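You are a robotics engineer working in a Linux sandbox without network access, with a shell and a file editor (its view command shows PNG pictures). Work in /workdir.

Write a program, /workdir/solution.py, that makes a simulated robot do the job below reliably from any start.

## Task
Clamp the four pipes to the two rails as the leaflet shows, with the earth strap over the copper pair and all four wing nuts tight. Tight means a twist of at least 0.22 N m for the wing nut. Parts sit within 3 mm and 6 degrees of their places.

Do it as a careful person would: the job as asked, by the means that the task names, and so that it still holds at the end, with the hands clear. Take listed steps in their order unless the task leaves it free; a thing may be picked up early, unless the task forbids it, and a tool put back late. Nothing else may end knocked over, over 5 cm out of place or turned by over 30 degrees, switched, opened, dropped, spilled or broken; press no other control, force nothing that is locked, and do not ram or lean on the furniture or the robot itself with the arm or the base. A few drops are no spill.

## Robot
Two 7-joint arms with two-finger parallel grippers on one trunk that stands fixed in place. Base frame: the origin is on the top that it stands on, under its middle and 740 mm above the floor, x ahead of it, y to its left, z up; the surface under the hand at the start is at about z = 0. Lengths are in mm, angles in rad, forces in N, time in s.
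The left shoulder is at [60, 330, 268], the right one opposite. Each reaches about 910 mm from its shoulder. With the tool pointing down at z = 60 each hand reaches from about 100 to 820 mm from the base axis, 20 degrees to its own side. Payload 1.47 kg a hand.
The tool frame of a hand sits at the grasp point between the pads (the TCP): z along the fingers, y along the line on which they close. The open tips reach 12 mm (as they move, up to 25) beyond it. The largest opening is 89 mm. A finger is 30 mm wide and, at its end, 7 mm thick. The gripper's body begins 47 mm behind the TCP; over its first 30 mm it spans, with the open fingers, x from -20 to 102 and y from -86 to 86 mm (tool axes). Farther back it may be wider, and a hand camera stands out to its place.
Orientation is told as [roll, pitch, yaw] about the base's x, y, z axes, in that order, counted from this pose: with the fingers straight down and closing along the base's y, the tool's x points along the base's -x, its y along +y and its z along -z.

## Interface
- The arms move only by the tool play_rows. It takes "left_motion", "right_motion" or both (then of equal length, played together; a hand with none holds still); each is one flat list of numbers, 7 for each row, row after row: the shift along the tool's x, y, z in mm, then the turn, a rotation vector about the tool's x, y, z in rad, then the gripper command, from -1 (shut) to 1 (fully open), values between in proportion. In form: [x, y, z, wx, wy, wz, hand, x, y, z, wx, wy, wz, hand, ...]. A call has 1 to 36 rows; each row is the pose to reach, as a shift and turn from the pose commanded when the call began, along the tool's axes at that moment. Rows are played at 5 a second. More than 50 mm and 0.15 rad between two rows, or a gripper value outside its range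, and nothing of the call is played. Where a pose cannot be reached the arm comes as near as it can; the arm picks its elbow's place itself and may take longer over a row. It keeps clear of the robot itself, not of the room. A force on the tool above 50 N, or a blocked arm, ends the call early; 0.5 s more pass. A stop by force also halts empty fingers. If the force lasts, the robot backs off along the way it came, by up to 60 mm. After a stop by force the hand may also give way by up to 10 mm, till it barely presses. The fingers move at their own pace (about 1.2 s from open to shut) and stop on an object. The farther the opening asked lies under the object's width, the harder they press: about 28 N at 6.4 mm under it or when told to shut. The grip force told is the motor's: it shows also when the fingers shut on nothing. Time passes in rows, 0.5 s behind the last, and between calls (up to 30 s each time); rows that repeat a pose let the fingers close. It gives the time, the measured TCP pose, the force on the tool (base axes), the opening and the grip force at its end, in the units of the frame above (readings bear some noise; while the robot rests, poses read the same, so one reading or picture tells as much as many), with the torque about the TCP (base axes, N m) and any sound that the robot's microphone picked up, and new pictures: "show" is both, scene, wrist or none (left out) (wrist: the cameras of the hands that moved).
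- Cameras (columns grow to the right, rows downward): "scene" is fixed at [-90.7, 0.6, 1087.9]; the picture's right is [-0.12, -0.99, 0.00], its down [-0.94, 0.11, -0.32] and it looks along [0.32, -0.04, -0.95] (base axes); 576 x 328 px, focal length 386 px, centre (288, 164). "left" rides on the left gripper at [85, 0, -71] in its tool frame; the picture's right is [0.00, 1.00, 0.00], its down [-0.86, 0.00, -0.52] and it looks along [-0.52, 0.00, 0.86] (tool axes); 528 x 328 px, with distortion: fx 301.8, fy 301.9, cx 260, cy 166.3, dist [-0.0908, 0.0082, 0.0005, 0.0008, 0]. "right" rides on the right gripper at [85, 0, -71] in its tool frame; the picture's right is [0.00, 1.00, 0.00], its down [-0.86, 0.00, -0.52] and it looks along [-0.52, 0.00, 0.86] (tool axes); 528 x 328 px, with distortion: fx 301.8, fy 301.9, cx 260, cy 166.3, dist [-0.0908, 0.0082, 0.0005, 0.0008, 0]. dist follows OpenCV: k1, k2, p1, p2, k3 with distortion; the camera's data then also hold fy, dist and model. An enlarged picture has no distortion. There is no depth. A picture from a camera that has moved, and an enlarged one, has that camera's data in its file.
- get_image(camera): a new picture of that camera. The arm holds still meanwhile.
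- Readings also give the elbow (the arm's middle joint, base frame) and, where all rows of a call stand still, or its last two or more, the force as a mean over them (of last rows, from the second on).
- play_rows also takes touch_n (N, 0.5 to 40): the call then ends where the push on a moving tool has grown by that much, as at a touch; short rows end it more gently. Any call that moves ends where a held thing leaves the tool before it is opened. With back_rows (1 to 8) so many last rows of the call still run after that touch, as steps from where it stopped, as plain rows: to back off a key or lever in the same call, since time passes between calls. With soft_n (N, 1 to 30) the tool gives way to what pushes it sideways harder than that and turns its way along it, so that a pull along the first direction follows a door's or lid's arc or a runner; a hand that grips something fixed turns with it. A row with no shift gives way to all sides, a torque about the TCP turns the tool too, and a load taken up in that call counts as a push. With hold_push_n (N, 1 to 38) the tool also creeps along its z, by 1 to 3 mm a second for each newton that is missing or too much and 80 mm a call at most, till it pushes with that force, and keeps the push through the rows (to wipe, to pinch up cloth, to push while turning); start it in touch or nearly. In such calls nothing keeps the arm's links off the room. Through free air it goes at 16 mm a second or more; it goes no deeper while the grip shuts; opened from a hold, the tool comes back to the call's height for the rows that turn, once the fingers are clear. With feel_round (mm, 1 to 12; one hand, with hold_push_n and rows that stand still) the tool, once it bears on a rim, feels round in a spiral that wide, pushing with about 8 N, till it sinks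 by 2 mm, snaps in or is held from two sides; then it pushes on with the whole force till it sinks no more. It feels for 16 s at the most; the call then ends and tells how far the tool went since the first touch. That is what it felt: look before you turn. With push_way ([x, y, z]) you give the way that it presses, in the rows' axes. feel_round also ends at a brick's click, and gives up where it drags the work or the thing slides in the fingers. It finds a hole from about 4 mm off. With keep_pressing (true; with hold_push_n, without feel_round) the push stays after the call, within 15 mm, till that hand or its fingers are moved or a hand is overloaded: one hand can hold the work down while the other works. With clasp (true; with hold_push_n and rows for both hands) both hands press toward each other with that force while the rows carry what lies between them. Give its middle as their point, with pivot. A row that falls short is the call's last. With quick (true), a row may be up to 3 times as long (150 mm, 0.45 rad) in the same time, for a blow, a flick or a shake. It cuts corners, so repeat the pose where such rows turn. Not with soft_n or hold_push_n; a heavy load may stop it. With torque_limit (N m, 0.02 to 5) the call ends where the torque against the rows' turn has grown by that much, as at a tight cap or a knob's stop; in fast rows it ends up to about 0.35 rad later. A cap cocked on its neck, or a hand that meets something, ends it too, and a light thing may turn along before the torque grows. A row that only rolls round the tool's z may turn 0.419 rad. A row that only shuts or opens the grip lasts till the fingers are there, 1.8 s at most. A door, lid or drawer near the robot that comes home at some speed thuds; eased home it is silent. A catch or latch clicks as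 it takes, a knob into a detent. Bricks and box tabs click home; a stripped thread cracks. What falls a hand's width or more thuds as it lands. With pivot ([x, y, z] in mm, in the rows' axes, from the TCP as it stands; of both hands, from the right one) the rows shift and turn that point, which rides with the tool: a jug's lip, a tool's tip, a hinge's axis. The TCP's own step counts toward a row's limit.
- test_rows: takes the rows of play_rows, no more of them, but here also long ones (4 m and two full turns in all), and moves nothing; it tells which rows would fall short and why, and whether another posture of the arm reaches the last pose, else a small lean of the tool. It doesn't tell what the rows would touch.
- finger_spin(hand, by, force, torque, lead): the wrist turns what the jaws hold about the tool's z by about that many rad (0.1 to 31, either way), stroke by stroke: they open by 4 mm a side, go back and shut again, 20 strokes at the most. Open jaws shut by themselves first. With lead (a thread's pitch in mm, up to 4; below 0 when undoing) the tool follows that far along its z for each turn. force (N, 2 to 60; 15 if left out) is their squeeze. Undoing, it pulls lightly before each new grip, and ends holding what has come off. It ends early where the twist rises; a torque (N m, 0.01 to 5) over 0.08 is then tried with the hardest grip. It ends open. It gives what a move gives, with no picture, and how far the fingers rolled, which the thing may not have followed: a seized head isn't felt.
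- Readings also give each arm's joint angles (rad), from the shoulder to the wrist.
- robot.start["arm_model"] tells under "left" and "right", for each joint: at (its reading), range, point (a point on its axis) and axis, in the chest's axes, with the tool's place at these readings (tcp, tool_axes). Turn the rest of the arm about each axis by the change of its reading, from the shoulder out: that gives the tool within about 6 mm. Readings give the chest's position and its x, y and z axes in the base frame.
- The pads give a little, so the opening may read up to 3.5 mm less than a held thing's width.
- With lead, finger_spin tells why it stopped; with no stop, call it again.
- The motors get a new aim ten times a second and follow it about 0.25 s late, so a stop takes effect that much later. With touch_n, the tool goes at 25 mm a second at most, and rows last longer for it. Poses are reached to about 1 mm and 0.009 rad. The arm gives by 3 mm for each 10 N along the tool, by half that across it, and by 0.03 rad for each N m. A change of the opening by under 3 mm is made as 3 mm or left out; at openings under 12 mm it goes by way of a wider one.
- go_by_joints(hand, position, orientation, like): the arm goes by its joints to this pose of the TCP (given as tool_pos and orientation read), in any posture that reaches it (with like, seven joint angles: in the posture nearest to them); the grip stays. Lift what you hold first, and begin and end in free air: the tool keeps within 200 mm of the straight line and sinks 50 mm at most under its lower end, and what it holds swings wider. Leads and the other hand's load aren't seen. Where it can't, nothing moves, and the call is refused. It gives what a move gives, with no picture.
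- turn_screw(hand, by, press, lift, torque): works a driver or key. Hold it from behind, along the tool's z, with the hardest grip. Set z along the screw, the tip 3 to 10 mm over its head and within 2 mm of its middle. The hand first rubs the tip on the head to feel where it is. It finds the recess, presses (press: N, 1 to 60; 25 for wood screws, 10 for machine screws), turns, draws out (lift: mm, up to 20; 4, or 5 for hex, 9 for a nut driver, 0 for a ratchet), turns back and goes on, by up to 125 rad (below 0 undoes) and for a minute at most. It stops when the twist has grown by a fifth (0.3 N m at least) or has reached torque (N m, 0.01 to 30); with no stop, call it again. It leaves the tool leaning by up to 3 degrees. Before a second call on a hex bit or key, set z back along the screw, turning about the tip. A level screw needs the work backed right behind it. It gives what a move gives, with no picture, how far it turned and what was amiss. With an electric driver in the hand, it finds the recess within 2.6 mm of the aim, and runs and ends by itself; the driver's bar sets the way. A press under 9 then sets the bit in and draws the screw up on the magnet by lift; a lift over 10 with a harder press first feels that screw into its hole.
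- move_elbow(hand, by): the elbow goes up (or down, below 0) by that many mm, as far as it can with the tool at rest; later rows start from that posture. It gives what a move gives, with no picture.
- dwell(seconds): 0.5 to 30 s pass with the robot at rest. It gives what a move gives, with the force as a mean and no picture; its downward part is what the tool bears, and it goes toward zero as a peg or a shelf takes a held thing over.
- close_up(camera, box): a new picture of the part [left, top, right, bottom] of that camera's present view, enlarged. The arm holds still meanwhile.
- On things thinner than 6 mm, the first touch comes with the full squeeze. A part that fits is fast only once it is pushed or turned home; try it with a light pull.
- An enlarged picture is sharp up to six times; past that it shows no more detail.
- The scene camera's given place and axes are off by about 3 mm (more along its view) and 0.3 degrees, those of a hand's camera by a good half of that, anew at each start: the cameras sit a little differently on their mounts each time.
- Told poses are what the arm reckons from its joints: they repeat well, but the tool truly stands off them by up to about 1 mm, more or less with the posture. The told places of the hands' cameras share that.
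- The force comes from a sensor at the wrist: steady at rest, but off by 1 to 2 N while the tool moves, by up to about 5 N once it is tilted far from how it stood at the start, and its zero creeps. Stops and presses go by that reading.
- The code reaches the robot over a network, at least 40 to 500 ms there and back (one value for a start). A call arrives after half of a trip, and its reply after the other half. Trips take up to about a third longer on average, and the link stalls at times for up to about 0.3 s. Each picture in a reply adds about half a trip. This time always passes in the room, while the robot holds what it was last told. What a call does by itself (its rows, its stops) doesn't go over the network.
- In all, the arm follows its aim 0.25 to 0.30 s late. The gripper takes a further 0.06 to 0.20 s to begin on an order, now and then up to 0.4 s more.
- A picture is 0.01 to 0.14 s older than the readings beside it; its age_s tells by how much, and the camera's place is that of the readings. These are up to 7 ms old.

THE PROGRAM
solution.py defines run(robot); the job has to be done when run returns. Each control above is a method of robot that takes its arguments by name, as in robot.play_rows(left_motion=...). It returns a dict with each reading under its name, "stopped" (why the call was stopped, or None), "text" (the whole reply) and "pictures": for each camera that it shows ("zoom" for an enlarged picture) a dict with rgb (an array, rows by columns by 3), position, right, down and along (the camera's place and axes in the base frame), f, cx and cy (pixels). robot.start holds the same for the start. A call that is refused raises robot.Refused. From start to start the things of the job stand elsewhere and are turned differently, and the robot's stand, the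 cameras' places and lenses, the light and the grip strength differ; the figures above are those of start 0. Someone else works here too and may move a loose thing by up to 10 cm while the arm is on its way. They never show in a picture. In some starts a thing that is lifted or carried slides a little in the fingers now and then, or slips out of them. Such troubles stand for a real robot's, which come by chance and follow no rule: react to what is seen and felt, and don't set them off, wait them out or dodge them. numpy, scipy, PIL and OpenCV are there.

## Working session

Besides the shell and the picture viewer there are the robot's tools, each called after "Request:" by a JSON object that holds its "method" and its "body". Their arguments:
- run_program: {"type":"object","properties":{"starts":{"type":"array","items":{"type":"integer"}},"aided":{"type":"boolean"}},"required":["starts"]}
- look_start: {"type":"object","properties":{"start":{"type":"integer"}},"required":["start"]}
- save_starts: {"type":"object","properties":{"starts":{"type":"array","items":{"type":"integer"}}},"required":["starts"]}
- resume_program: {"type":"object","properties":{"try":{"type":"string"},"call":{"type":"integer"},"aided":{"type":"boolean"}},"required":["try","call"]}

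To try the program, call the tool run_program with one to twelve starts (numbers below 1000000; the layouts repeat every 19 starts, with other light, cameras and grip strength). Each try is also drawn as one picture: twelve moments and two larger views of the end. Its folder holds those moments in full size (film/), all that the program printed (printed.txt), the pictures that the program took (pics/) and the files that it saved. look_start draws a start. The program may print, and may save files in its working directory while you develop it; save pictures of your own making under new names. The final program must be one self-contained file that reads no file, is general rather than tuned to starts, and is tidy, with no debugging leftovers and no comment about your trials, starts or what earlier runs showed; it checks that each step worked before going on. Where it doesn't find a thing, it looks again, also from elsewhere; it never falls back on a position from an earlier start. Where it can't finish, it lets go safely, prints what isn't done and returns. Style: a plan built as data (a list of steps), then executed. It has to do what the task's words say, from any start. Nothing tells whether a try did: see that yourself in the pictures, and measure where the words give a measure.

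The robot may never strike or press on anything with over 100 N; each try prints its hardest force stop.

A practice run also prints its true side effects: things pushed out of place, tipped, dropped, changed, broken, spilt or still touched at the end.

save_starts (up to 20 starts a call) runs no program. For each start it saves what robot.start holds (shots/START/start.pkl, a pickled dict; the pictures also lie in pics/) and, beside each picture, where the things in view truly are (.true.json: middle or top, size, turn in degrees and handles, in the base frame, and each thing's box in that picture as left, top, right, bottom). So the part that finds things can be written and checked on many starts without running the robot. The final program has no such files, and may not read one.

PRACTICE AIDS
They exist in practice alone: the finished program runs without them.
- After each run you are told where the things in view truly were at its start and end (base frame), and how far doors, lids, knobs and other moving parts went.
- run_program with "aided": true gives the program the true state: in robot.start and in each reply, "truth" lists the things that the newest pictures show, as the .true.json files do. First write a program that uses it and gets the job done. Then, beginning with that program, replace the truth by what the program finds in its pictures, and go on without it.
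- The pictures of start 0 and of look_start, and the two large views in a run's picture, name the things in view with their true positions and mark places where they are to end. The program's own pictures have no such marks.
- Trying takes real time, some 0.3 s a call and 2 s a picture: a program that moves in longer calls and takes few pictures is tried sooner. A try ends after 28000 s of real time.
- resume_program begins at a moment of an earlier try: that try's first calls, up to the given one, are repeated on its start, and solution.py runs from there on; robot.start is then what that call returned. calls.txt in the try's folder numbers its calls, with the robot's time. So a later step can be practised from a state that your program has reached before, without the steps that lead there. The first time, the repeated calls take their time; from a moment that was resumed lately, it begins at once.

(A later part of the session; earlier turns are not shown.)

```bash
cd /workdir && cat src/a_core.py src/c_arm.py src/d_shapes.py
```

```text
"""Clamp four pipes to two rails: saddles, pipes, tops, earth strap, wing nuts.

Lengths are in mm and angles in degrees unless a name says otherwise. A pose is a 4 x 4 matrix.
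"""
from collections import Counter
from contextlib import suppress
from dataclasses import dataclass, replace
from functools import lru_cache
from itertools import product

import cv2
import numpy as np
from scipy.spatial.transform import Rotation

# ---------------------------------------------------------------------------------------------
# Poses
# ---------------------------------------------------------------------------------------------


def pose(position=(0, 0, 0), axes=np.eye(3)):
    matrix = np.eye(4)
    matrix[:3, :3], matrix[:3, 3] = axes, position
    return matrix


def shift(x=0.0, y=0.0, z=0.0):
    return pose((x, y, z))


@lru_cache(2048)
def turn(axis, angle):
    return pose(axes=Rotation.from_euler(axis, angle, degrees=True).as_matrix())


def nudge(six):
    """The pose of a shift and a rotation vector (rad)."""
    return pose(six[:3], Rotation.from_rotvec(six[3:]).as_matrix())


def inverse(matrix):
    return pose(-matrix[:3, :3].T @ matrix[:3, 3], matrix[:3, :3].T)


def moved(matrix, points):
    return np.asarray(points) @ np.swapaxes(matrix[..., :3, :3], -1, -2) + (
        matrix[:3, 3] if matrix.ndim == 2 else matrix[..., None, :3, 3])


def between(a, b):
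    """Shift and rotation vector (rad) that lead from pose a to pose b, in a's axes."""
    step = inverse(a) @ b
    return np.r_[step[:3, 3], Rotation.from_matrix(step[:3, :3]).as_rotvec()]


def distance(a, b):
    return float(np.linalg.norm(a[:3, 3] - b[:3, 3]))


def angle_between(a, b):
    return float(np.degrees(np.linalg.norm(between(a, b)[3:])))


def heading(matrix):
    return float(np.degrees(np.arctan2(matrix[1, 0], matrix[0, 0])))


def unit(vectors):
    return vectors / (np.linalg.norm(vectors, axis=-1, keepdims=True) + 1e-12)


def downward(position, bearing, pitch=0.0):
    """Tool pose with the fingers down, the camera toward bearing and the camera tipped up by pitch."""
    return shift(*position) @ turn('z', bearing) @ turn('y', -pitch) @ turn('x', 180)


def raised(matrix, height):
    return shift(z=height) @ matrix


def lean(tools):
    """How far the fingers point away from straight down."""
    return np.degrees(np.arccos(np.clip(-np.asarray(tools)[..., 2, 2], -1, 1)))


class Trouble(Exception):
    """A step didn't work."""


class Missing(Trouble):
    """A part isn't where it should be."""

    def __init__(self, message, kind, near):
        super().__init__(message)
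        self.kind, self.near = kind, near


# ---------------------------------------------------------------------------------------------
# One arm with its gripper and camera
# ---------------------------------------------------------------------------------------------

FULL_OPENING = 88.8
LEVEL = turn('y', 180)
CAMERA = pose((85, 0, -71), np.array([[0, 1, 0], [-0.856, 0, -0.517], [-0.517, 0, 0.856]]).T)
CAMERA[:3, :3] = Rotation.from_matrix(CAMERA[:3, :3]).as_matrix()
CAMERA_PITCH, CAMERA_FOCAL, CAMERA_SIZE = 31.1, 301.8, np.array([528, 328])
CAMERA_CENTRE = np.array([260, 166.3])


def tip_length(opening):
    """How far the finger tips reach beyond the TCP."""
    return np.sqrt(55 ** 2 - (opening / 2 - 8.93) ** 2) - 30.04


class Picture:
    """A picture without distortion, with the pose of its camera and of the tool that carries it."""

    def __init__(self, data, opening, mount=np.eye(4)):
        axes = Rotation.from_matrix(np.array([data['right'], data['down'], data['along']]).T).as_matrix()
        self.rgb = np.ascontiguousarray(data['rgb'][..., :3])
        self.told, self.opening, self.covers = pose(data['position'], axes), opening, {}
        self.camera, self.tool = self.told @ mount, self.told @ inverse(CAMERA)
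        self.focal, self.centre = data['f'], np.array([data['cx'], data['cy']]) - 0.5
        self.size = np.array(self.rgb.shape[1::-1])

    @property
    def eye(self):
        return self.camera[:3, 3]

    def local(self, points):
        return (points - self.eye) @ self.camera[:3, :3]

    def pixels(self, points):
        local = self.local(points)
        return self.focal * local[..., :2] / np.maximum(local[..., 2:], 1) + self.centre

    def rays(self, pixels):
        flat = (np.asarray(pixels, float) - self.centre) / self.focal
        return np.concatenate([flat, np.ones_like(flat[..., :1])], -1) @ self.camera[:3, :3].T

    def at_height(self, pixels, height):
        rays = self.rays(pixels)
        return self.eye + rays * (height - self.eye[2]) / rays[..., 2:]

    def contains(self, pixels, margin=0):
        return np.all((pixels >= margin) & (pixels <= self.size - 1 - margin), -1)

    def cover(self, shape, place):
        """The drawing of a thing that stays where it is."""
        key = shape, place.tobytes(), self.camera.tobytes()
        if key not in self.covers:
            self.covers[key] = shape.draw(self, place).astype(np.int16)
        return self.covers[key]

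    def shown(self, things):
        """Those of the things that may come into the picture."""
        def inside(shape, place):
            local = self.local(moved(place, shape.middle))
            return np.all(np.abs(self.focal * local[:2] + (self.centre - self.size / 2) * local[2])
                          < self.size / 2 * local[2] + 1.5 * shape.radius * self.focal)
        return [thing for thing in things if inside(*thing)]


class Arm:
    def __init__(self, robot, side):
        self.robot, self.side, self.chain = robot, side, Chain(robot.start, side)
        self.mount, self.load, self.other = np.eye(4), None, None
        x, y, _ = self.chain.shoulder
        self.parking = downward((x + 90, y + np.sign(y) * 560, 370), np.sign(y) * 81)
        self.read(robot.start)
        self.aim, self.grip = self.tool, FULL_OPENING

    def read(self, reply):
        def own(name):
            return reply[f'{self.side}_{name}']
        self.tool = pose(own('tool_pos'), Rotation.from_euler('xyz', own('orientation')).as_matrix()) @ LEVEL
        self.joints, self.opening = np.array(own('joint angles')), own('opening')
        self.force, self.torque = np.array(own('ft_force')), np.array(own('torque'))
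        return reply

    def radius(self, point):
        return float(np.linalg.norm(point[:2] - self.chain.shoulder[:2]))

    def rows(self, path, grips):
        rows = np.c_[[between(self.aim, goal) for goal in path], np.clip(2 * np.array(grips) / FULL_OPENING - 1, -1, 1)]
        for last, row in zip(rows, rows[1:]):
            if last[3:6] @ row[3:6] < -4:
                row[3:6] -= 2 * np.pi * unit(row[3:6])
        return {f'{self.side}_motion': rows.ravel().tolist()}

    def can(self, path):
        """Whether the arm can follow the poses without meeting its limits or the robot itself."""
        return 'every row is in reach' in self.robot.test_rows(**self.rows(path, [self.grip] * len(path)))['text']

    def could(self, goal):
        """Whether any posture of the arm reaches the pose."""
        text = self.robot.test_rows(**self.rows([goal], [self.grip]))['text']
        return 'every row is in reach' in text or 'another posture' in text

    def check_load(self, stop):
        if self.load and (self.opening < 2 or 'left the tool' in (stop or '')):
            kind, self.load = self.load.kind, None
            raise Missing(f'the {kind.name} slipped out of the fingers', kind, self.tool[:3, 3])

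    def jump(self, goal, like):
        """Go by the joints; tells whether the robot found a way."""
        angles = Rotation.from_matrix((goal @ LEVEL)[:3, :3]).as_euler('xyz')
        try:
            reply = self.read(self.robot.go_by_joints(
                hand=self.side, position=goal[:3, 3].tolist(), orientation=angles.tolist(), like=list(map(float, like))))
        except self.robot.Refused:
            return False
        arrived = not reply['stopped'] and distance(self.tool, goal) < 4
        self.aim = goal if arrived else self.tool
        self.check_load(reply['stopped'])
        return arrived

    def play(self, path, grips=None, **options):
        """Play poses as rows; tells why the robot stopped, or None."""
        grips = grips or [self.grip] * len(path)
        self.grip = grips[-1]
        for first in range(0, len(path), 36):
            part = slice(first, first + 36)
            try:
                reply = self.read(self.robot.play_rows(**self.rows(path[part], grips[part]), **options))
            except self.robot.Refused as refusal:
                raise Trouble(f'the robot refused a move: {refusal}') from refusal
            stop = reply['stopped'] or ('out of reach' if 'out of reach' in reply['text'] else None)
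            self.aim = self.tool if stop or 'hold_push_n' in options else path[part][-1]
            self.check_load(stop)
            if stop:
                return stop
        return None

    def line(self, goal, step=45.0, start=None):
        """Poses along the straight way to the goal."""
        start = self.aim if start is None else start
        way = between(start, goal)
        count = int(max(1, np.ceil(np.linalg.norm(way[:3]) / step), np.ceil(np.linalg.norm(way[3:]) / 0.14)))
        return [start @ nudge(way * (i + 1) / count) for i in range(count)]

    def go(self, goal, step=45.0, **options):
        return self.play(self.line(goal, step), **options)

    def press(self, path, force, **options):
        """Play poses while pushing straight down."""
        return self.play(path, hold_push_n=force, push_way=(-self.aim[2, :3]).tolist(), **options)

    @property
    def carried(self):
        return self.tool @ self.load.place

    def set_grip(self, opening):
        return self.play([self.aim], [opening])

    def photo(self, box=(0, 0, *CAMERA_SIZE)):
        reply = self.robot.close_up(camera=self.side, box=[int(v) for v in box])
        picture = Picture(reply['pictures']['zoom'], self.opening, self.mount)
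        self.tool = picture.tool
        return picture

    def photo_of(self, points, margin):
        """An enlarged picture that holds the points, with a margin in mm."""
        local = moved(inverse(self.tool @ CAMERA), points)
        flat = local[:, :2] / local[:, 2:]
        flat = flat * (1 - 0.085 * np.minimum(1.2, (flat ** 2).sum(1, keepdims=True)))
        low, high = CAMERA_FOCAL * flat.min(0) + CAMERA_CENTRE, CAMERA_FOCAL * flat.max(0) + CAMERA_CENTRE
        size = high - low + 2 * margin * CAMERA_FOCAL / local[:, 2].mean()
        size = CAMERA_SIZE * np.clip((size / CAMERA_SIZE).max(), 1 / 6, 1)
        corner = np.clip((low + high - size) / 2, 0, CAMERA_SIZE - size)
        return self.photo(np.round([*corner, *(corner + size)]))


def viewpoint(target, bearing, reach, pitch=CAMERA_PITCH, above=0.0):
    """Tool pose from which the camera sees the target at that distance, so many degrees above the picture's middle."""
    tool = downward((0, 0, 0), bearing, pitch)
    seen = moved(tool @ CAMERA @ turn('x', above), [0, 0, reach])
    return shift(*(np.asarray(target) - seen)) @ tool


# ---------------------------------------------------------------------------------------------
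# Shapes of the things
# ---------------------------------------------------------------------------------------------

MAT, BLUE, DARK, METAL, COPPER, YELLOW, RED, OTHER = range(8)


@dataclass
class Solid:
    faces: list
    paint: int
    outlined: bool = True


def loft(rings, paint, outlined=True):
    """The closed body through equally long rings of corners."""
    rings = np.array(rings, float)
    faces = [rings[0][::-1], rings[-1]]
    for low, high in zip(rings, rings[1:]):
        faces += [np.array([low[i - 1], low[i], high[i], high[i - 1]]) for i in range(len(low))]
    if sum(face[0] @ area_vector(face) for face in faces) < 0:
        faces = [face[::-1] for face in faces]
    return Solid(faces, paint, outlined)


def area_vector(face):
    return np.cross(face, np.roll(face, -1, 0)).sum(0) / 2


def prism(outline, width, paint):
    """An outline in x and z, drawn out along y."""
    return loft([[(x, y, z) for x, z in outline] for y in (-width / 2, width / 2)], paint)


def rectangle(xs, ys, z):
    return np.array([(xs[0], ys[0], z), (xs[1], ys[0], z), (xs[1], ys[1], z), (xs[0], ys[1], z)], float)


def block(xs, ys, zs, paint, outlined=True):
    return loft([rectangle(xs, ys, z) for z in zs], paint, outlined)


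def circle(radius, x, y, z):
    angles = np.arange(24) * np.pi / 12
    return np.c_[x + radius * np.cos(angles), y + radius * np.sin(angles), np.full(24, z)]


def lathe(profile, paint, place=np.eye(4)):
    return loft([moved(place, circle(radius, 0, 0, z)) for radius, z in profile], paint)


def mark(outline):
    """A flat outline on a face, such as the rim of a hole."""
    return Solid([outline], OTHER)


def span(half, middle=0.0):
    return middle - half, middle + half


class Shape:
    """Faces of a body, and points along every edge that can show in a picture."""

    def __init__(self, solids, spacing):
        bodies = [solid for solid in solids if len(solid.faces) > 1]
        faces = [face for solid in bodies for face in solid.faces]
        self.paints = np.array([solid.paint for solid in bodies for _ in solid.faces])
        self.corners = np.concatenate(faces)
        self.cuts = np.cumsum([0] + [len(face) for face in faces])
        self.normals = unit(np.array([area_vector(face) for face in faces]))
        self.middles = np.array([face.mean(0) for face in faces])
        self.low, self.high = self.corners.min(0), self.corners.max(0)
        self.middle, self.radius = (self.low + self.high) / 2, np.linalg.norm(self.high - self.low) / 2
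        samples = [sample for solid in solids if solid.outlined for sample in self.edge_samples(solid, spacing)]
        self.points, self.tangents, self.sides, self.sharp, self.weights = map(np.array, zip(*samples))

    @staticmethod
    def edge_samples(solid, spacing):
        owners = {}
        for face in solid.faces:
            for start, end in zip(face, np.roll(face, -1, 0)):
                owners[(*start, *end)] = unit(area_vector(face))
        for key, first in owners.items():
            start, end, twin = np.array(key[:3]), np.array(key[3:]), key[3:] + key[:3]
            second = owners.get(twin, first)
            sharp = twin not in owners or first @ second < 0.8
            if (twin in owners and twin < key) or not (sharp or np.cross(first, second) @ (end - start) > 0):
                continue
            length = np.linalg.norm(end - start)
            count = int(np.ceil(length / spacing))
            for i in range(count):
                yield start + (end - start) * (i + 0.5) / count, unit(end - start), (first, second), sharp, length / count

    def facing(self, eyes):
        """Which edge points show from eyes (in the shape's axes), if nothing lies in between."""
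        front = np.einsum('nsk,...nk->...ns', self.sides, eyes[..., None, :] - self.points) > 0
        return (front[..., 0] ^ front[..., 1]) | (self.sharp & front[..., 0])

    def draw(self, picture, place):
        """The number of the face at each pixel, or -1."""
        eye = moved(inverse(place), picture.eye)
        corners = moved(place, self.corners)
        pixels = np.round(np.clip(picture.pixels(corners), -4e4, 4e4) * 8).astype(np.int32)
        ahead = np.minimum.reduceat(picture.local(corners)[:, 2], self.cuts[:-1]) > 5
        front = np.flatnonzero(ahead & (((eye - self.middles) * self.normals).sum(1) > 0))
        canvas = np.full(picture.size[::-1], -1, np.int32)
        for i in front[np.argsort(-np.linalg.norm(self.middles[front] - eye, axis=1))]:
            cv2.fillPoly(canvas, [pixels[self.cuts[i]:self.cuts[i + 1]]], int(i), shift=3)
        return canvas

    def hides(self, drawing, place, points, pixels):
        """Which of the points lie behind the shape."""
        faces = drawing[pixels[:, 1], pixels[:, 0]]
        return (faces >= 0) & (((moved(inverse(place), points) - self.middles[faces]) * self.normals[faces]).sum(1) < -0.4)


def grooved(length, offset, radius, back, land, axis):
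    """Outline of a clamp half: a flat back, and two grooves whose axes lie beyond the lands."""
    reach = np.arccos(abs(axis - land) / radius)
    arcs = [(side * offset - radius * np.sin(a), axis + np.sign(back - axis) * radius * np.cos(a))
            for side in (1, -1) for a in np.linspace(-reach, reach, 9)]
    return [(-length / 2, back), (length / 2, back), (length / 2, land), *arcs, (-length / 2, land)]


KEY_DEPTH = 4


def saddle_shape(length, height, offset, radius, paint):
    keys = [loft([rectangle(span(10.5 - inset, side * length / 4), span(10.5 - inset), z)
                  for inset, z in ((1.7, 0), (0, KEY_DEPTH))], paint) for side in (1, -1)]
    return Shape([prism(grooved(length, offset, radius, KEY_DEPTH, height, height + 1.2), 30, paint), *keys,
                  mark(circle(4.8, 0, 0, height)), mark(circle(4.8, 0, 0, KEY_DEPTH)[::-1])], 2.5)


def top_shape(length, height, offset, radius, paint):
    return Shape([prism(grooved(length, offset, radius, height - 2, 0, -1), 30, paint),
                  block(span(length / 2 - 2), span(14.8), (height - 2, height), METAL),
                  mark(circle(4.8, 0, 0, height)), mark(circle(4.8, 0, 0, 0)[::-1])], 2.5)


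def nut_shape():
    wing = [(7.8, 3.3), (13.8, 5.6), (18.8, 12.5), (19.2, 18.1), (16.1, 21.1), (11.2, 19), (6.3, 10.5)]
    return Shape([lathe([(8.5, 0), (6.9, 10.4)], METAL), *(prism([(s * x, z) for x, z in wing], 4, METAL) for s in (1, -1)),
                  mark(circle(4.35, 0, 0, 10.4)), mark(circle(4.35, 0, 0, 0)[::-1])], 1.2)


def strap_shape():
    legs = [prism([(s * 76, 0), (s * 76, 2), (s * 30, 2), (s * 22, 14), (s * 21, 13), (s * 29, 0)], 20.5, COPPER)
            for s in (1, -1)]
    sleeve = loft([rectangle(span(22.5 - inset), span(11 - inset), z) for inset, z in
                   ((3, 8), (0.9, 8.9), (0, 11), (0, 17), (0.9, 19.1), (3, 20))], YELLOW)
    return Shape([*legs, sleeve, mark(circle(5.15, 65, 0, 2)), mark(circle(5.15, -65, 0, 2))], 2.5)


def pipe_shape(radius, paint, cap):
    along = turn('y', 90)
    return Shape([lathe([(radius, -87), (radius, 87)], paint, along),
                  *(lathe([(radius + 0.7, s * 87), (radius + 0.7, s * 100)], cap, along) for s in (1, -1))], 4)


RAILS, RAIL_TOP = (-65, 65), 24
LEAFLET_LEAN, STRAP_THICKNESS = 140, 2
SMALL_STUD, LARGE_STUD = (62.2, 80.3), (-56, 88.7)
STUD_TIPS = [(x, y, tip) for y, tip in (SMALL_STUD, LARGE_STUD) for x in RAILS]


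def stud_solids(tips):
    return [lathe([(4, RAIL_TOP - 2), (4, z)], METAL, shift(x, y)) for x, y, z in tips]


def plate_shape():
    solids = [block(span(95), span(150), (0, 3), OTHER)]
    for x in RAILS:
        for lip in (x - 15.85, x + 15.85):
            solids += [block(span(4.65, lip), span(130), (3, RAIL_TOP), METAL, outlined=False),
                       mark(rectangle(span(4.65, lip), span(130), RAIL_TOP))]
        solids.append(block(span(11.2, x), span(130), (3, 5), METAL, outlined=False))
    return Shape([*solids, *stud_solids(STUD_TIPS), *(mark(circle(4, 0, y, 4)) for y in span(140))], 4)


def rack_shape():
    return Shape([block(span(75), span(118.5), (0, 6), COPPER)], 4)


def leaflet_shape():
    """A folded card; its origin is the middle of the front edge, and x points into it."""
    front = np.array([(0, 210, 0), (0, -210, 0), (LEAFLET_LEAN, -210, 265), (LEAFLET_LEAN, 210, 265)])
    steps = [block((LEAFLET_LEAN * z / 265, 195), span(210), (z, z + 10), OTHER, False) for z in range(0, 265, 10)]
    return Shape([mark(front), block((0, 1), span(1), (-2, -1), OTHER, False)], 8), Shape([*steps, mark(front)], 100)


@dataclass(eq=False)
class Kind:
    """A kind of loose part: how it looks, how it can lie, and across what it can be gripped."""
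    name: str
    shape: Shape
    patch: tuple
    rests: tuple
    anchor: tuple = None
    ground: float = 0.0

    def resting(self, index):
        """The pose in which it lies on z = 0 with its middle over the origin."""
        tilted = turn(*self.rests[index]) @ shift(*-self.shape.middle)
        return shift(z=-moved(tilted, self.shape.corners)[:, 2].min()) @ tilted


BLOCK_RESTS = ('x', 0), ('x', 90), ('x', 180), ('y', 90)
NUT_RESTS = ('x', 100), ('x', 113), ('x', 0), ('zx', (10, 100)), ('zx', (-10, 100))
SMALL_SADDLE = Kind('small saddle', saddle_shape(76, 22, 21, 11.3, BLUE), (BLUE, 500, 4500), BLOCK_RESTS)
LARGE_SADDLE = Kind('large saddle', saddle_shape(96, 27, 26, 16.3, DARK), (DARK, 600, 6500), BLOCK_RESTS)
SMALL_TOP = Kind('small top', top_shape(76, 21, 21, 11.3, BLUE), (METAL, 1200, 3600), BLOCK_RESTS)
LARGE_TOP = Kind('large top', top_shape(96, 26, 26, 16.3, DARK), (METAL, 1600, 4600), BLOCK_RESTS)
HOT_PIPE = Kind('hot pipe', pipe_shape(11, COPPER, RED), (RED, 120, 1200), (('x', 0),), (93, 0, 5), 5.3)
COLD_PIPE = Kind('cold pipe', pipe_shape(11, COPPER, BLUE), (BLUE, 120, 1200), (('x', 0),), (93, 0, 5), 5.3)
WASTE_PIPE = Kind('waste pipe', pipe_shape(16, OTHER, METAL), (METAL, 3500, 9500), (('x', 0),), None, 5.3)
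PIPES = HOT_PIPE, COLD_PIPE, WASTE_PIPE
STRAP = Kind('earth strap', strap_shape(), (YELLOW, 150, 1800), (('x', 0), ('x', 90), ('x', 180)))
NUT = Kind('wing nut', nut_shape(), (METAL, 40, 900), NUT_RESTS)
PLATE, RACK, STUDS = plate_shape(), rack_shape(), Shape(stud_solids(STUD_TIPS), 2)
COLUMN = Shape([lathe([(63, 0), (63, 10)], METAL), lathe([(50, 10), (50, 330)], METAL)], 100)
MAST = Shape([lathe([(47, 0), (47, 105)], METAL), lathe([(35, 105), (35, 700)], DARK, turn('y', -12))], 100)
LEAFLET_FRONT, LEAFLET = leaflet_shape()
```

```bash
cd /workdir && cat src/g_room.py dev/log.py; grep -n "NO WAY" runs/049_start16/log.txt | head -40
```

```text
# ---------------------------------------------------------------------------------------------
# The room, and the ways of an arm through it
# ---------------------------------------------------------------------------------------------

TALLEST, TABLE_DEPTH, LINK_RADIUS = 280, 735, 52


def lattice(xs, ys, zs, step):
    """Points that fill a box."""
    lines = [np.linspace(low, high, int(np.ceil(abs(high - low) / step)) + 1) for low, high in (xs, ys, zs)]
    return np.stack(np.meshgrid(*lines), -1).reshape(-1, 3)


@lru_cache(32)
def finger_points(opening, shut):
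    """Points of the space that the fingers sweep as they shut from one opening to another."""
    tip, face = max(tip_length(opening), tip_length(shut)), opening / 2
    points = np.r_[lattice(span(15.5), (shut / 2, face + 7), (tip, tip), 3.5),
                   lattice(span(15.5), (face, face + 7), (tip - 30, tip - 10), 10),
                   lattice(span(8), (face + 10.5, face + 14), (tip - 10, tip - 10), 4),
                   lattice(span(14), (face + 8, face + 17), (tip - 42, tip - 42), 5)]
    return np.r_[points, points * (1, -1, 1)]


@lru_cache(32)
def body_points(opening):
    """Points on the gripper's links, its body and its camera."""
    return np.r_[lattice(span(6), span(53 + 0.36 * opening), (-47, -47), 7),
                 lattice((-20, 26), span(52), (-47, -47), 12), lattice(span(36), span(52), (-150, -100), 25),
                 lattice((69, 102), span(15), (-98, -67), 16), lattice((-55, -32), span(25), (-118, -82), 25)]


def self_gaps(chain, joints, opening):
    """How far the hand and the wrist stay from the room that the robot keeps free around its columns."""
    tools, points, _ = chain.forward(joints)
    balls = np.array([(80, 0, -89, 97), *((0, side * opening / 2, tip_length(opening) - 18, 126) for side in (1, -1)),
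                      *((0, side * (45 + 0.3 * opening), -60, 91) for side in (1, -1))])
    (x, y, z), (ahead, aside, _) = np.moveaxis(moved(tools, balls[:, :3]), -1, 0), chain.shoulder
    hand = np.linalg.norm([x - ahead, np.abs(y) - abs(aside), np.minimum(0, z - 110)], axis=0) - balls[:, 3]
    own = np.linalg.norm(moved(tools, [(0, 0, -WRIST_LENGTH)])[:, 0, :2] - (ahead, aside), axis=1) - 155
    other = np.linalg.norm(points[:, 5, :2] - (ahead, -aside), axis=1) - 193
    return np.min([hand.min(1), own, other], 0)


def upper_arm_gaps(chain, joints, points):
    """How far points stay from the upper arm, which juts out sideways at the shoulder."""
    _, pivots, axes = chain.forward(joints)
    along, aside, radii = np.array([(0, 0, 0.3, 0.6, 1), (0, 75, 65, 0, 0), (65, 65, 60, 55, 75)])[..., None]
    balls = chain.shoulder + along * (pivots[:, 3:4] - chain.shoulder) + aside * axes[:, 1:2]
    return (np.linalg.norm(points[:, None] - balls[:, :, None], axis=-1) - radii).min((1, 2))


class Room:
    """What stands on the table: fixtures, loose parts, mounted parts, and clutter of unknown kind."""
    CELL, CORNER, CELLS = TopView.CELL / 2, TopView.CORNER, tuple(2 * n for n in TopView.CELLS)

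    def __init__(self, shoulders):
        self.fixtures = [(MAST, shift()), *((COLUMN, shift(x, y)) for x, y, _ in shoulders)]
        self.loose, self.mounted = [], []
        self.clutter = np.full(TopView.CELLS, TALLEST)
        self.key = self.last_space = None

    def things(self, without=None):
        return self.fixtures + [(p.kind.shape, p.place) for p in self.loose + self.mounted if p is not without]

    def space(self, without=None):
        key = [(shape, place.tobytes()) for shape, place in self.things(without)], self.clutter.sum()
        if key != self.key:
            self.key, self.last_space = key, Space(self.heights(without))
        return self.last_space

    def heights(self, without):
        faces, canvas = [], np.zeros(self.CELLS, np.float32)
        for shape, place in self.things(without):
            corners = moved(place, shape.corners)
            cells = np.round((corners[:, :2] - self.CORNER)[:, ::-1] / self.CELL * 8).astype(np.int32)
            tops = np.maximum.reduceat(corners[:, 2], shape.cuts[:-1])
            faces += [(float(tops[i]), cells[shape.cuts[i]:shape.cuts[i + 1]])
                      for i in np.flatnonzero(shape.normals @ place[2, :3] > 0.01)]
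        for top, cells in sorted(faces, key=lambda face: face[0]):
            cv2.fillPoly(canvas, [cells], top, shift=3)
        canvas[int((TABLE_DEPTH - self.CORNER[0]) / self.CELL):] = 1000
        return np.maximum(canvas, np.kron(self.clutter, np.ones((2, 2))).astype(np.float32))


class Space:
    """Tells how far points and arms stay above the things in the room."""

    def __init__(self, heights):
        self.layers = {0: heights}

    def ground(self, points, margin=0):
        """The greatest height within the margin around each point."""
        cells = int(round(margin / Room.CELL))
        if cells not in self.layers:
            disc = cv2.getStructuringElement(cv2.MORPH_ELLIPSE, (2 * cells + 1,) * 2)
            self.layers[cells] = cv2.dilate(self.layers[0], disc)
        index = np.clip(np.round((points[..., :2] - Room.CORNER) / Room.CELL).astype(int), 0, np.array(Room.CELLS) - 1)
        return self.layers[cells][index[..., 0], index[..., 1]]

    def headroom(self, tools, points, margin):
        points = moved(np.asarray(tools), points)
        return (points[..., 2] - self.ground(points, margin)).min(-1)

    def fits_hand(self, tools, opening, margin, headroom, load=None):
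        fits = self.headroom(tools, finger_points(opening, opening), margin) > headroom
        if load is not None:
            fits &= self.headroom(tools, moved(load.place, load.kind.shape.points[::3]), margin) > headroom
        return fits & (self.headroom(tools, body_points(opening), max(margin, 6)) > max(headroom, 3))

    def fits_links(self, chain, joints):
        """Whether the flange, the two ends of the wrist and the forearm stay clear."""
        tools, points, axes = chain.forward(joints)
        elbow, wrist, across = points[:, 3:4], points[:, 5:6], 20 * axes[:, 5:6]
        centres = np.concatenate([moved(tools, [(0, 0, -190), (0, 0, -WRIST_LENGTH)]), wrist - across, wrist + across,
                                  (elbow + 2 * wrist) / 3], 1)
        return (centres[..., 2] - self.ground(centres, LINK_RADIUS) > (45, 60, 100, 100, 70)).all(1)

    def reach(self, arm, tools, opening, margin, headroom, like=None):
        """Postures for these tool poses, and which of them the arm can take without touching anything."""
        tools = np.asarray(tools).reshape(-1, 4, 4)
        joints, able = np.zeros((len(tools), 7)), self.fits_hand(tools, opening, margin, headroom)
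        if able.any():
            joints[able], reached = arm.chain.postures(tools[able], None if like is None else like[able])
            able[able] = (reached & self.fits_links(arm.chain, joints[able])
                          & (self_gaps(arm.chain, joints[able], opening) > -3))
        return joints, able

    def in_sight(self, eyes, target):
        rays = np.asarray(eyes) - target
        points = target + unit(rays)[:, None] * np.linspace(40, np.linalg.norm(rays, axis=1), 40).T[..., None]
        return (points[..., 2] > self.ground(points, 8)).all(1)


def home(joints):
    """A posture with the hand high up; if the wrist is turned over, one from which it can be turned back."""
    side = turned_over(joints)
    middle = (-0.3, 0, 2.3, 2.85 * side, 0.45) if side else (0.05, 0, 1.7, 0, 1.39)
    return np.array([np.clip(joints[0], -2, 2), *middle, joints[6]])


def routes(arm, goal, posture):
    """Lists of postures that lead to the goal: ever higher ones, also ahead of the mast or by the home circle."""
    both = arm.joints, posture
    flips = [home(joints) for joints in both if turned_over(joints) and turned_over(arm.joints) != turned_over(posture)]
    for level in (0, 80, 120, 170, 230, 300, 360):
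        ends = [raised(tool, max(0, level - tool[2, 3])) for tool in (arm.aim, goal)]
        (rise, fall), reached = arm.chain.solve(ends, both)
        rises = [rise] * int(reached[0] and ends[0][2, 3] > arm.aim[2, 3] + 15)
        falls = [fall] * int(reached[1] and ends[1][2, 3] > goal[2, 3] + 15)
        yield [*rises, *flips, *falls, posture]
        if level > 150 and min(end[0, 3] for end in ends) < 100:
            porches = [downward((max(170, end[0, 3]), *end[1:3, 3]), heading(end)) for end in ends]
            (out, back), reached = arm.chain.solve(porches, (rise, fall))
            yield [*rises, *[out] * int(reached[0]), *flips, *[back] * int(reached[1]), *falls, posture]
        if level > 150 or flips:
            yield [*rises, *map(home, both), *falls, posture]


def legs(chain, start, end):
    """The move split until each leg keeps near to its straight line, and postures all along it."""
    between_ends = np.linspace(start, end, int(np.abs(end - start).max() / 0.03) + 3)
    points = chain.forward(between_ends)[0][:, :3, 3]
    sink = min(points[0, 2], points[-1, 2]) - points[:, 2].min()
    if sink > 35 or np.linalg.norm(points - np.linspace(points[0], points[-1], len(points)), axis=1).max() > 160:
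        middle = (start + end) / 2
        return legs(chain, start, middle)[0] + legs(chain, middle, end)[0], between_ends
    return [end], between_ends


def follow(arm, stops, goal):
    """Go from posture to posture; tells whether the robot found its way.

    It finds odd postures only from near by, so the way to them, and any way it has refused, is cut into short legs.
    """
    for count, stop in enumerate(stops, 1):
        origin, start, end = arm.aim, arm.joints, goal if count == len(stops) else arm.chain.forward(stop[None])[0][0]
        short = np.linspace(start, stop, int(np.linalg.norm(stop - start) / 0.7) + 2)[1:]
        if (len(short) == 1 or max(abs(start[4]), abs(stop[4])) < 1) and arm.jump(end, stop):
            continue
        if arm.aim is not origin or len(short) == 1:
            return False
        refusals = 0
        for tool, joints in zip([*arm.chain.forward(short)[0][:-1], end], short):
            origin = arm.aim
            refusals = 0 if arm.jump(tool, joints) else refusals + 1 + (arm.aim is not origin or tool is end)
            if refusals > 1:
                return False
    return True


def travel(arm, space, goal, posture):
    """Take the arm through free air to the goal, by a roomy way if there is one; tells whether it got there."""
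    def clearance(joints):
        tools, opening = arm.chain.forward(joints)[0], round(arm.opening)
        from_ends = np.minimum(*(np.linalg.norm(tools[:, :3, 3] - end[:3, 3], axis=1) for end in (arm.aim, goal)))
        grades = sum(space.fits_hand(tools, opening, *room, arm.load).astype(int) for room in ((4, 5), (8, 12), (16, 28)))
        grades = np.where((from_ends < 50) & (grades > 0), 3, grades) * space.fits_links(arm.chain, joints)
        if arm.load:
            points = moved(tools @ arm.load.place, arm.load.kind.shape.points[::5])
            grades *= np.minimum(upper_arm_gaps(arm.chain, joints, points),
                                 upper_arm_gaps(arm.other.chain, arm.other.joints[None], points)) > 12
        return np.where(from_ends < 12, 3, grades).min()

    def ways():
        narrow = []
        for route in routes(arm, goal, posture):
            pieces = [legs(arm.chain, a, b) for a, b in zip([arm.joints, *route], route)]
            grade = clearance(np.concatenate([piece[1] for piece in pieces]))
            stops = np.array([stop for piece in pieces for stop in piece[0]])
            if grade == 3:
                yield stops
            elif grade:
                narrow.append((grade, stops))
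        yield from (stops for _, stops in sorted(narrow, key=lambda way: -way[0]))

    for _ in range(4):
        origin = arm.aim
        for stops in ways():
            if follow(arm, stops, goal):
                return True
            if arm.aim is not origin:
                break
        if arm.aim is origin and not slip_out(arm, space):
            break
    return False


def slip_out(arm, space):
    """Feel the way up and outward from a cramped pose; tells whether the hand moved."""
    opening, origin, joints = round(arm.opening), arm.aim, arm.joints[None]
    if (space.fits_hand(origin, opening, 16, 28, arm.load) and space.fits_links(arm.chain, joints)[0]
            and self_gaps(arm.chain, joints, opening)[0] > 40):
        return False
    offsets = [(x, y, z) for x, y, z in product((0, 60, -60), (0, 60, -60), (30, 80))]
    paths = np.array([[shift(*np.multiply(offset, i / 8)) @ origin for i in range(1, 9)] for offset in offsets])
    ends, reached = arm.chain.solve(paths[:, -1], joints.repeat(len(paths), 0))
    rooms = sum(weight * space.fits_hand(paths, opening, *room, arm.load).sum(1)
                for weight, room in ((5, (0, 0)), (2, (4, 5)), (1, (16, 28))))
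    rooms = rooms + np.minimum(60, self_gaps(arm.chain, ends, opening)) / 5 - 10 * ~reached
    for path in paths[np.argsort(-rooms, kind='stable')[:6]]:
        if arm.can(list(path)):
            arm.play(list(path), touch_n=4)
            break
    return distance(arm.aim, origin) > 10


# ---- development instrumentation ----
import pickle, time as _time
np.set_printoptions(precision=1, suppress=True, linewidth=220)
_S = dict(clock=0, n=0, truth=[], last=None)
_print = print
_LOG = open('log.txt', 'w', buffering=1)
def L(*a): _print(f"[{_S['clock']:.0f}|{_S['n']}]", *a, file=_LOG)
def print(*a): L('PRINT', *a); (_print(str(a[0])[:90]) if str(a[0]).startswith('stopped') else None)
def P(T): return f"{T[:3,3]} b{heading(T):.0f} l{lean(T):.0f}"
def six(v): return np.r_[v[:3], np.degrees(v[3:])]
class Spy:
    def __init__(s, r): s.r = r; s.start = r.start; s.Refused = r.Refused
    def __getattr__(s, n):
        def f(**k):
            _S['n'] += 1
            try: d = getattr(s.r, n)(**k)
            except s.Refused as e:
                (L('   REFUSED', n, str(e)[:150]) if 'found no way' not in str(e) else None); raise
            _S['clock'] = d.get('clock', _S['clock']); _S['last'] = d
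            if d.get('truth'):
                t = d['truth']; _S['truth'] = t.get('things', t) if isinstance(t, dict) else t
            ex = [l for l in d['text'].split('\n') if l and not l.startswith(('left_', 'right_', 'clock', 'chest'))]
            if n == 'test_rows':
                if 'every row is' not in d['text']: L('   test', ' '.join(ex)[:300])
            elif n not in ('close_up', 'get_image'):
                side = k.get('hand') or ('left' if 'left_motion' in k else 'right')
                o = {a: b for a, b in k.items() if a in ('touch_n', 'hold_push_n', 'torque_limit', 'feel_round')}
                ex = [e.replace('the force on the tool changed by as much as was asked','touch').replace('stopped in row','st').split('; the ')[0][:100] for e in ex if 'joints allow' not in e and 'stops so far' not in e and 'arm so far' not in e]
                if any('leant' in e or 'blocked' in e for e in ex): L('PRINT LEANT:', ex[0], d[side+'_joint angles'])
                if o or ex or VERBOSE: L('   ', n[:4], side[0], o or '', np.array(d[side+'_tool_pos']), 'F', np.array(d[side+'_ft_force']), 'Tz', d[side+'_torque'][2], 'w', d[side+'_opening'], 'q7', d[side+'_joint angles'][6], ex or '')
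            return d
        return f
VERBOSE = False
_pics = []
def _wrap(owner, name, before=None, after=None):
    g = owner[name] if isinstance(owner, dict) else getattr(owner, name)
    static = not isinstance(owner, dict) and isinstance(owner.__dict__[name], staticmethod)
    def f(*a, **k):
        b = before(*a, **k) if before else None
        r = g(*a, **k)
        if after: after(r, b, *a, **k)
        return r
    if isinstance(owner, dict): owner[name] = f
    else: setattr(owner, name, staticmethod(f) if static else f)
def _true(kind, p):
    c = [t for t in _S['truth'] if t['name'].split()[0] == kind.name.split()[0] and t['name'].split()[-1] == kind.name.split()[-1]]
    if not c: return ''
    t = min(c, key=lambda t: np.linalg.norm(p-t['centre'])); return f"true {p-t['centre']} y{t['yaw']} t{t['tilt']}"
def _shot(r, b, arm, *a, **k):
    _S['pic'] = r; _pics.append(dict(n=_S['n'], side=arm.side, pic=_S['last']['pictures']['zoom'], opening=arm.opening, mount=arm.mount, load=arm.load and (arm.load.kind.name, arm.load.place)))
def _draw(tag, shape, place, others=()):
    p = _S['pic']; im = p.rgb.copy()
    for u, v in p.pixels(outline(p, shape, place, others)[0]): cv2.circle(im, (int(u*8), int(v*8)), 6, (255, 0, 255), -1, cv2.LINE_AA, 3)
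    _pics[-1].update(tag=tag, place=place); cv2.imwrite(f"v{_S['n']:04d}_{tag}.jpg", im[:, :, ::-1])
_wrap(Arm, 'photo', after=_shot)
_wrap(Workplace, 'calibrate', after=lambda r, b, s, arm: L('cal', arm.side, six(between(np.eye(4), arm.mount)), P(s.plates[arm]) if arm in s.plates else None))
_wrap(Workplace, 'survey', after=lambda r, b, s: L('survey', '; '.join(f"{p.kind.name} {p.middle[:2].round()} {p.quality:.2f}" for p in sorted(s.room.loose, key=lambda p: (p.kind.name, -p.quality)))))
def _ins(r, b, s, arm, part): L('inspect', part.kind.name, part.middle, 'moved', part.middle-b, f'q{part.quality:.2f} up{part.place[2,2]:.2f}', _true(part.kind, part.middle)); _draw('insp', part.kind.shape, part.place)
_wrap(Workplace, 'inspect', lambda s, arm, part: part.middle, _ins)
_wrap(Workplace, 'pick', lambda s, part, g: L('PICK', part.kind.name, g.arm.side, 'w', g.grip.width, P(g.tool), f'cost {g.cost:.1f}', 'direct' if g.direct else 'relay'))
_wrap(Workplace, 'push', lambda s, part, g: L('PUSH', part.kind.name, g.arm.side, part.middle, P(g.tool), 'by', g.push, f'cost {g.cost:.1f}'))
_wrap(globals(), 'slip_out', after=lambda r, b, arm, space: r and L('  SLIPPED OUT to', P(arm.aim)))
def _ml(r, b, arm): L('  load', six(between(b, arm.load.place)), f'borne {r:.2f} w{arm.opening}', _true(arm.load.kind, moved(arm.tool@arm.load.place, arm.load.kind.shape.middle))); _draw('load', arm.load.kind.shape, _S['pic'].tool@arm.load.place)
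_wrap(Workplace, 'measure_load', lambda arm: arm.load.place, _ml)
_wrap(Workplace, 'search', lambda s, kind, near: L('SEARCH', kind.name, near), lambda r, b, s, kind, near: L('found', '; '.join(f'{p.middle[:2].round()} q{p.quality:.2f} u{p.place[2,2]:.1f}' for p in s.room.loose if p.kind is kind and p.quality > 0.5)))
_wrap(Workplace, 'set_down', after=lambda r, b, s, arm, *a: L('SET DOWN', s.room.loose[-1].middle))
_wrap(Workplace, 'send', after=lambda r, b, s, arm, goal, *a: r or L('  NO WAY', arm.side, P(goal), 'from', P(arm.aim), arm.joints.tolist()))
def _fit(r, b, pictures, shape, place, *a, **k):
    _S['fit'] = r
STUD_END = Shape([mark(circle(3.15, 0, 0, 0)), block((0, 1), span(1), (-30, -29), OTHER, False)], 1)
def _st(r, b, picture, tip): L('  stud', r[0]-tip, f'{r[1]:.2f}'); _draw('stud', STUD_END, shift(*r[0]))
_wrap(globals(), 'find_stud_end', after=_st)
_wrap(globals(), 'fit', after=_fit)
def _cf(r, b, place, arm, step, seat):
    p = place.room.mounted[-1]; L('  confirm', six(between(seat, p.place)), f"{_S['fit'][1]:.2f}", _true(p.kind, moved(seat, p.kind.shape.middle))); _draw('conf', p.kind.shape, p.place)
_wrap(globals(), 'confirm', lambda place, arm, step, seat: L(f'  seated {over_seat(arm, seat):.1f}', arm.force), _cf)
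_wrap(globals(), 'lower', after=lambda r, b, arm, seat, h, **k: L('  lowered', f'over {over_seat(arm, seat):.1f} (from {h:.1f})', (arm.carried-seat)[:2,3]))
def _fn(r, b, place, arm, nut, seat): L('  nut', six(between(seat, nut.place)), f"{_S['fit'][1]:.2f}", _true(NUT, nut.middle)); _draw('nut', NUT.shape, nut.place)
_wrap(globals(), 'find_nut', after=_fn)
import io, base64, zlib
def _named():
    d = {k: v for k, v in globals().items() if isinstance(v, (Kind, Shape))}
    d.update({k+'.shape': v.shape for k, v in d.items() if isinstance(v, Kind)})
    d.update({f'{k.name}.g{i}': g for k, gs in GRIPS.items() for i, g in enumerate(gs)})
    return d
def _save(r, b, place, step):
    names = {id(v): k for k, v in _named().items()}
    class Pk(pickle.Pickler):
        def persistent_id(s, o): return 'robot' if isinstance(o, Spy) else (o.__name__ if isinstance(o, type) and o.__name__ in globals() and globals()[o.__name__] is o and not o.__module__.startswith(('scipy', 'numpy')) else names.get(id(o)))
    place.done = getattr(place, 'done', len(place.room.mounted) - 1) + 1
    place.room.key = place.room.last_space = None
    f = io.BytesIO(); Pk(f).dump((place, _S['n']))
    open(f'state{place.done:02d}_{_S["n"]}.bin', 'wb').write(base64.b64encode(zlib.compress(f.getvalue())))
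_wrap(globals(), 'carry_out', after=_save)
_wrap(Workplace, 'survey', after=lambda r, b, s: _save(r, b, s, None))
def _resume(text, extra=0, count=99):
    global Workplace, make_plan
    mp, W = make_plan, Workplace
    def load(robot, kinds):
        names = {**globals(), **_named(), 'robot': robot, 'Workplace': W}
        class Un(pickle.Unpickler):
            def persistent_load(s, k): return names[k]
        place, _S['n'] = Un(io.BytesIO(zlib.decompress(base64.b64decode(text)))).load()
        W.survey = lambda s: None
        for a in place.arms: a.chain.clockwise = np.sign(a.chain.axes[6] @ a.chain.tool[:3, 2])
        place.arms[1].other, place.arms[0].other = place.arms
        for k in ('mishaps', 'losses', 'phantoms'): setattr(place, k, getattr(place, k, []))
        place.done += extra
        place.kinds = kinds; del _S['plan'][:place.done]; del _S['plan'][count:]
        globals()['Workplace'] = W
        return place
    def plan(): _S['plan'] = mp(); return _S['plan']
    Workplace, make_plan = load, plan
_run = run
def run(robot):
    try: _run(Spy(robot))
    finally:
        L('END cpu', _time.process_time()); _print('end', _S['clock'], _S['n'])
        if KEEP: pickle.dump(_pics, open('pics.pkl', 'wb'))
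KEEP = True
81:[380|321]   NO WAY left [ 205.  -279.2  107.3] b-19 l10 from [ 197.7 -144.7  326.4] b-23 l0 [1.159, 0.045, 0.133, 1.709, -0.007, 1.382, 0.894]
88:[423|346]   NO WAY right [ 223.5 -690.2   75.4] b0 l66 from [ 273.7 -342.4  153.3] b-19 l10 [1.501, -0.586, -1.267, 2.45, 2.639, -1.105, -2.196]
89:[423|346]   NO WAY right [ 225.8 -698.4   75.4] b30 l66 from [ 273.7 -342.4  153.3] b-19 l10 [1.501, -0.586, -1.267, 2.45, 2.639, -1.105, -2.196]
90:[423|346]   NO WAY right [ 225.6 -801.9   75.4] b-30 l66 from [ 273.7 -342.4  153.3] b-19 l10 [1.501, -0.586, -1.267, 2.45, 2.639, -1.105, -2.196]
91:[423|346]   NO WAY right [ 343.5 -810.2   75.4] b0 l66 from [ 273.7 -342.4  153.3] b-19 l10 [1.501, -0.586, -1.267, 2.45, 2.639, -1.105, -2.196]
92:[423|346]   NO WAY right [ 426.9 -737.8   76.7] b30 l62 from [ 273.7 -342.4  153.3] b-19 l10 [1.501, -0.586, -1.267, 2.45, 2.639, -1.105, -2.196]
93:[423|346]   NO WAY right [ 432.5 -703.3   76.7] b60 l62 from [ 273.7 -342.4  153.3] b-19 l10 [1.501, -0.586, -1.267, 2.45, 2.639, -1.105, -2.196]
94:[423|346]   NO WAY right [ 224.7 -690.2   76.7] b0 l62 from [ 273.7 -342.4  153.3] b-19 l10 [1.501, -0.586, -1.267, 2.45, 2.639, -1.105, -2.196]
95:[423|346]   NO WAY right [ 226.9 -697.8   76.7] b30 l62 from [ 273.7 -342.4  153.3] b-19 l10 [1.501, -0.586, -1.267, 2.45, 2.639, -1.105, -2.196]
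96:[423|346]   NO WAY right [ 426.  -690.2   77.9] b0 l58 from [ 273.7 -342.4  153.3] b-19 l10 [1.501, -0.586, -1.267, 2.45, 2.639, -1.105, -2.196]
97:[423|346]   NO WAY right [ 428.  -697.1   77.9] b30 l58 from [ 273.7 -342.4  153.3] b-19 l10 [1.501, -0.586, -1.267, 2.45, 2.639, -1.105, -2.196]
98:[423|346]   NO WAY right [ 427.8 -683.2   77.9] b-30 l58 from [ 273.7 -342.4  153.3] b-19 l10 [1.501, -0.586, -1.267, 2.45, 2.639, -1.105, -2.196]
99:[423|346]   NO WAY right [ 446.8 -677.8   77.9] b-120 l58 from [ 273.7 -342.4  153.3] b-19 l10 [1.501, -0.586, -1.267, 2.45, 2.639, -1.105, -2.196]
100:[423|346]   NO WAY right [ 427.4 -690.2   78.9] b0 l54 from [ 273.7 -342.4  153.3] b-19 l10 [1.501, -0.586, -1.267, 2.45, 2.639, -1.105, -2.196]
101:[423|346]   NO WAY right [ 429.2 -696.4   78.9] b30 l54 from [ 273.7 -342.4  153.3] b-19 l10 [1.501, -0.586, -1.267, 2.45, 2.639, -1.105, -2.196]
102:[423|346]   NO WAY right [ 433.6 -679.2   78.9] b-60 l54 from [ 273.7 -342.4  153.3] b-19 l10 [1.501, -0.586, -1.267, 2.45, 2.639, -1.105, -2.196]
103:[423|346]   NO WAY right [ 429.  -683.9   78.9] b-30 l54 from [ 273.7 -342.4  153.3] b-19 l10 [1.501, -0.586, -1.267, 2.45, 2.639, -1.105, -2.196]
104:[423|346]   NO WAY right [ 428.9 -690.2   79.7] b0 l50 from [ 273.7 -342.4  153.3] b-19 l10 [1.501, -0.586, -1.267, 2.45, 2.639, -1.105, -2.196]
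105:[423|346]   NO WAY right [ 430.5 -695.7   79.7] b30 l50 from [ 273.7 -342.4  153.3] b-19 l10 [1.501, -0.586, -1.267, 2.45, 2.639, -1.105, -2.196]
106:[423|346]   NO WAY right [ 434.3 -680.5   79.7] b-60 l50 from [ 273.7 -342.4  153.3] b-19 l10 [1.501, -0.586, -1.267, 2.45, 2.639, -1.105, -2.196]
107:[423|346]   NO WAY right [ 430.3 -684.6   79.7] b-30 l50 from [ 273.7 -342.4  153.3] b-19 l10 [1.501, -0.586, -1.267, 2.45, 2.639, -1.105, -2.196]
108:[423|346]   NO WAY right [ 444.4 -678.    72. ] b71 l10 from [ 273.7 -342.4  153.3] b-19 l10 [1.501, -0.586, -1.267, 2.45, 2.639, -1.105, -2.196]
109:[423|346]   NO WAY right [ 449.8 -681.8   72. ] b41 l10 from [ 273.7 -342.4  153.3] b-19 l10 [1.501, -0.586, -1.267, 2.45, 2.639, -1.105, -2.196]
110:[423|346]   NO WAY right [ 452.6 -687.8   72. ] b11 l10 from [ 273.7 -342.4  153.3] b-19 l10 [1.501, -0.586, -1.267, 2.45, 2.639, -1.105, -2.196]
111:[423|346]   NO WAY right [ 437.8 -677.4   72. ] b101 l10 from [ 273.7 -342.4  153.3] b-19 l10 [1.501, -0.586, -1.267, 2.45, 2.639, -1.105, -2.196]
112:[423|346]   NO WAY right [ 447.8 -685.7   75.8] b30 l0 from [ 273.7 -342.4  153.3] b-19 l10 [1.501, -0.586, -1.267, 2.45, 2.639, -1.105, -2.196]
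113:[423|346]   NO WAY right [ 444.6 -682.3   75.8] b60 l0 from [ 273.7 -342.4  153.3] b-19 l10 [1.501, -0.586, -1.267, 2.45, 2.639, -1.105, -2.196]
114:[423|346]   NO WAY right [ 448.9 -690.1   75.8] b-0 l0 from [ 273.7 -342.4  153.3] b-19 l10 [1.501, -0.586, -1.267, 2.45, 2.639, -1.105, -2.196]
115:[423|346]   NO WAY right [ 439.9 -698.9   75.8] b-90 l0 from [ 273.7 -342.4  153.3] b-19 l10 [1.501, -0.586, -1.267, 2.45, 2.639, -1.105, -2.196]
```

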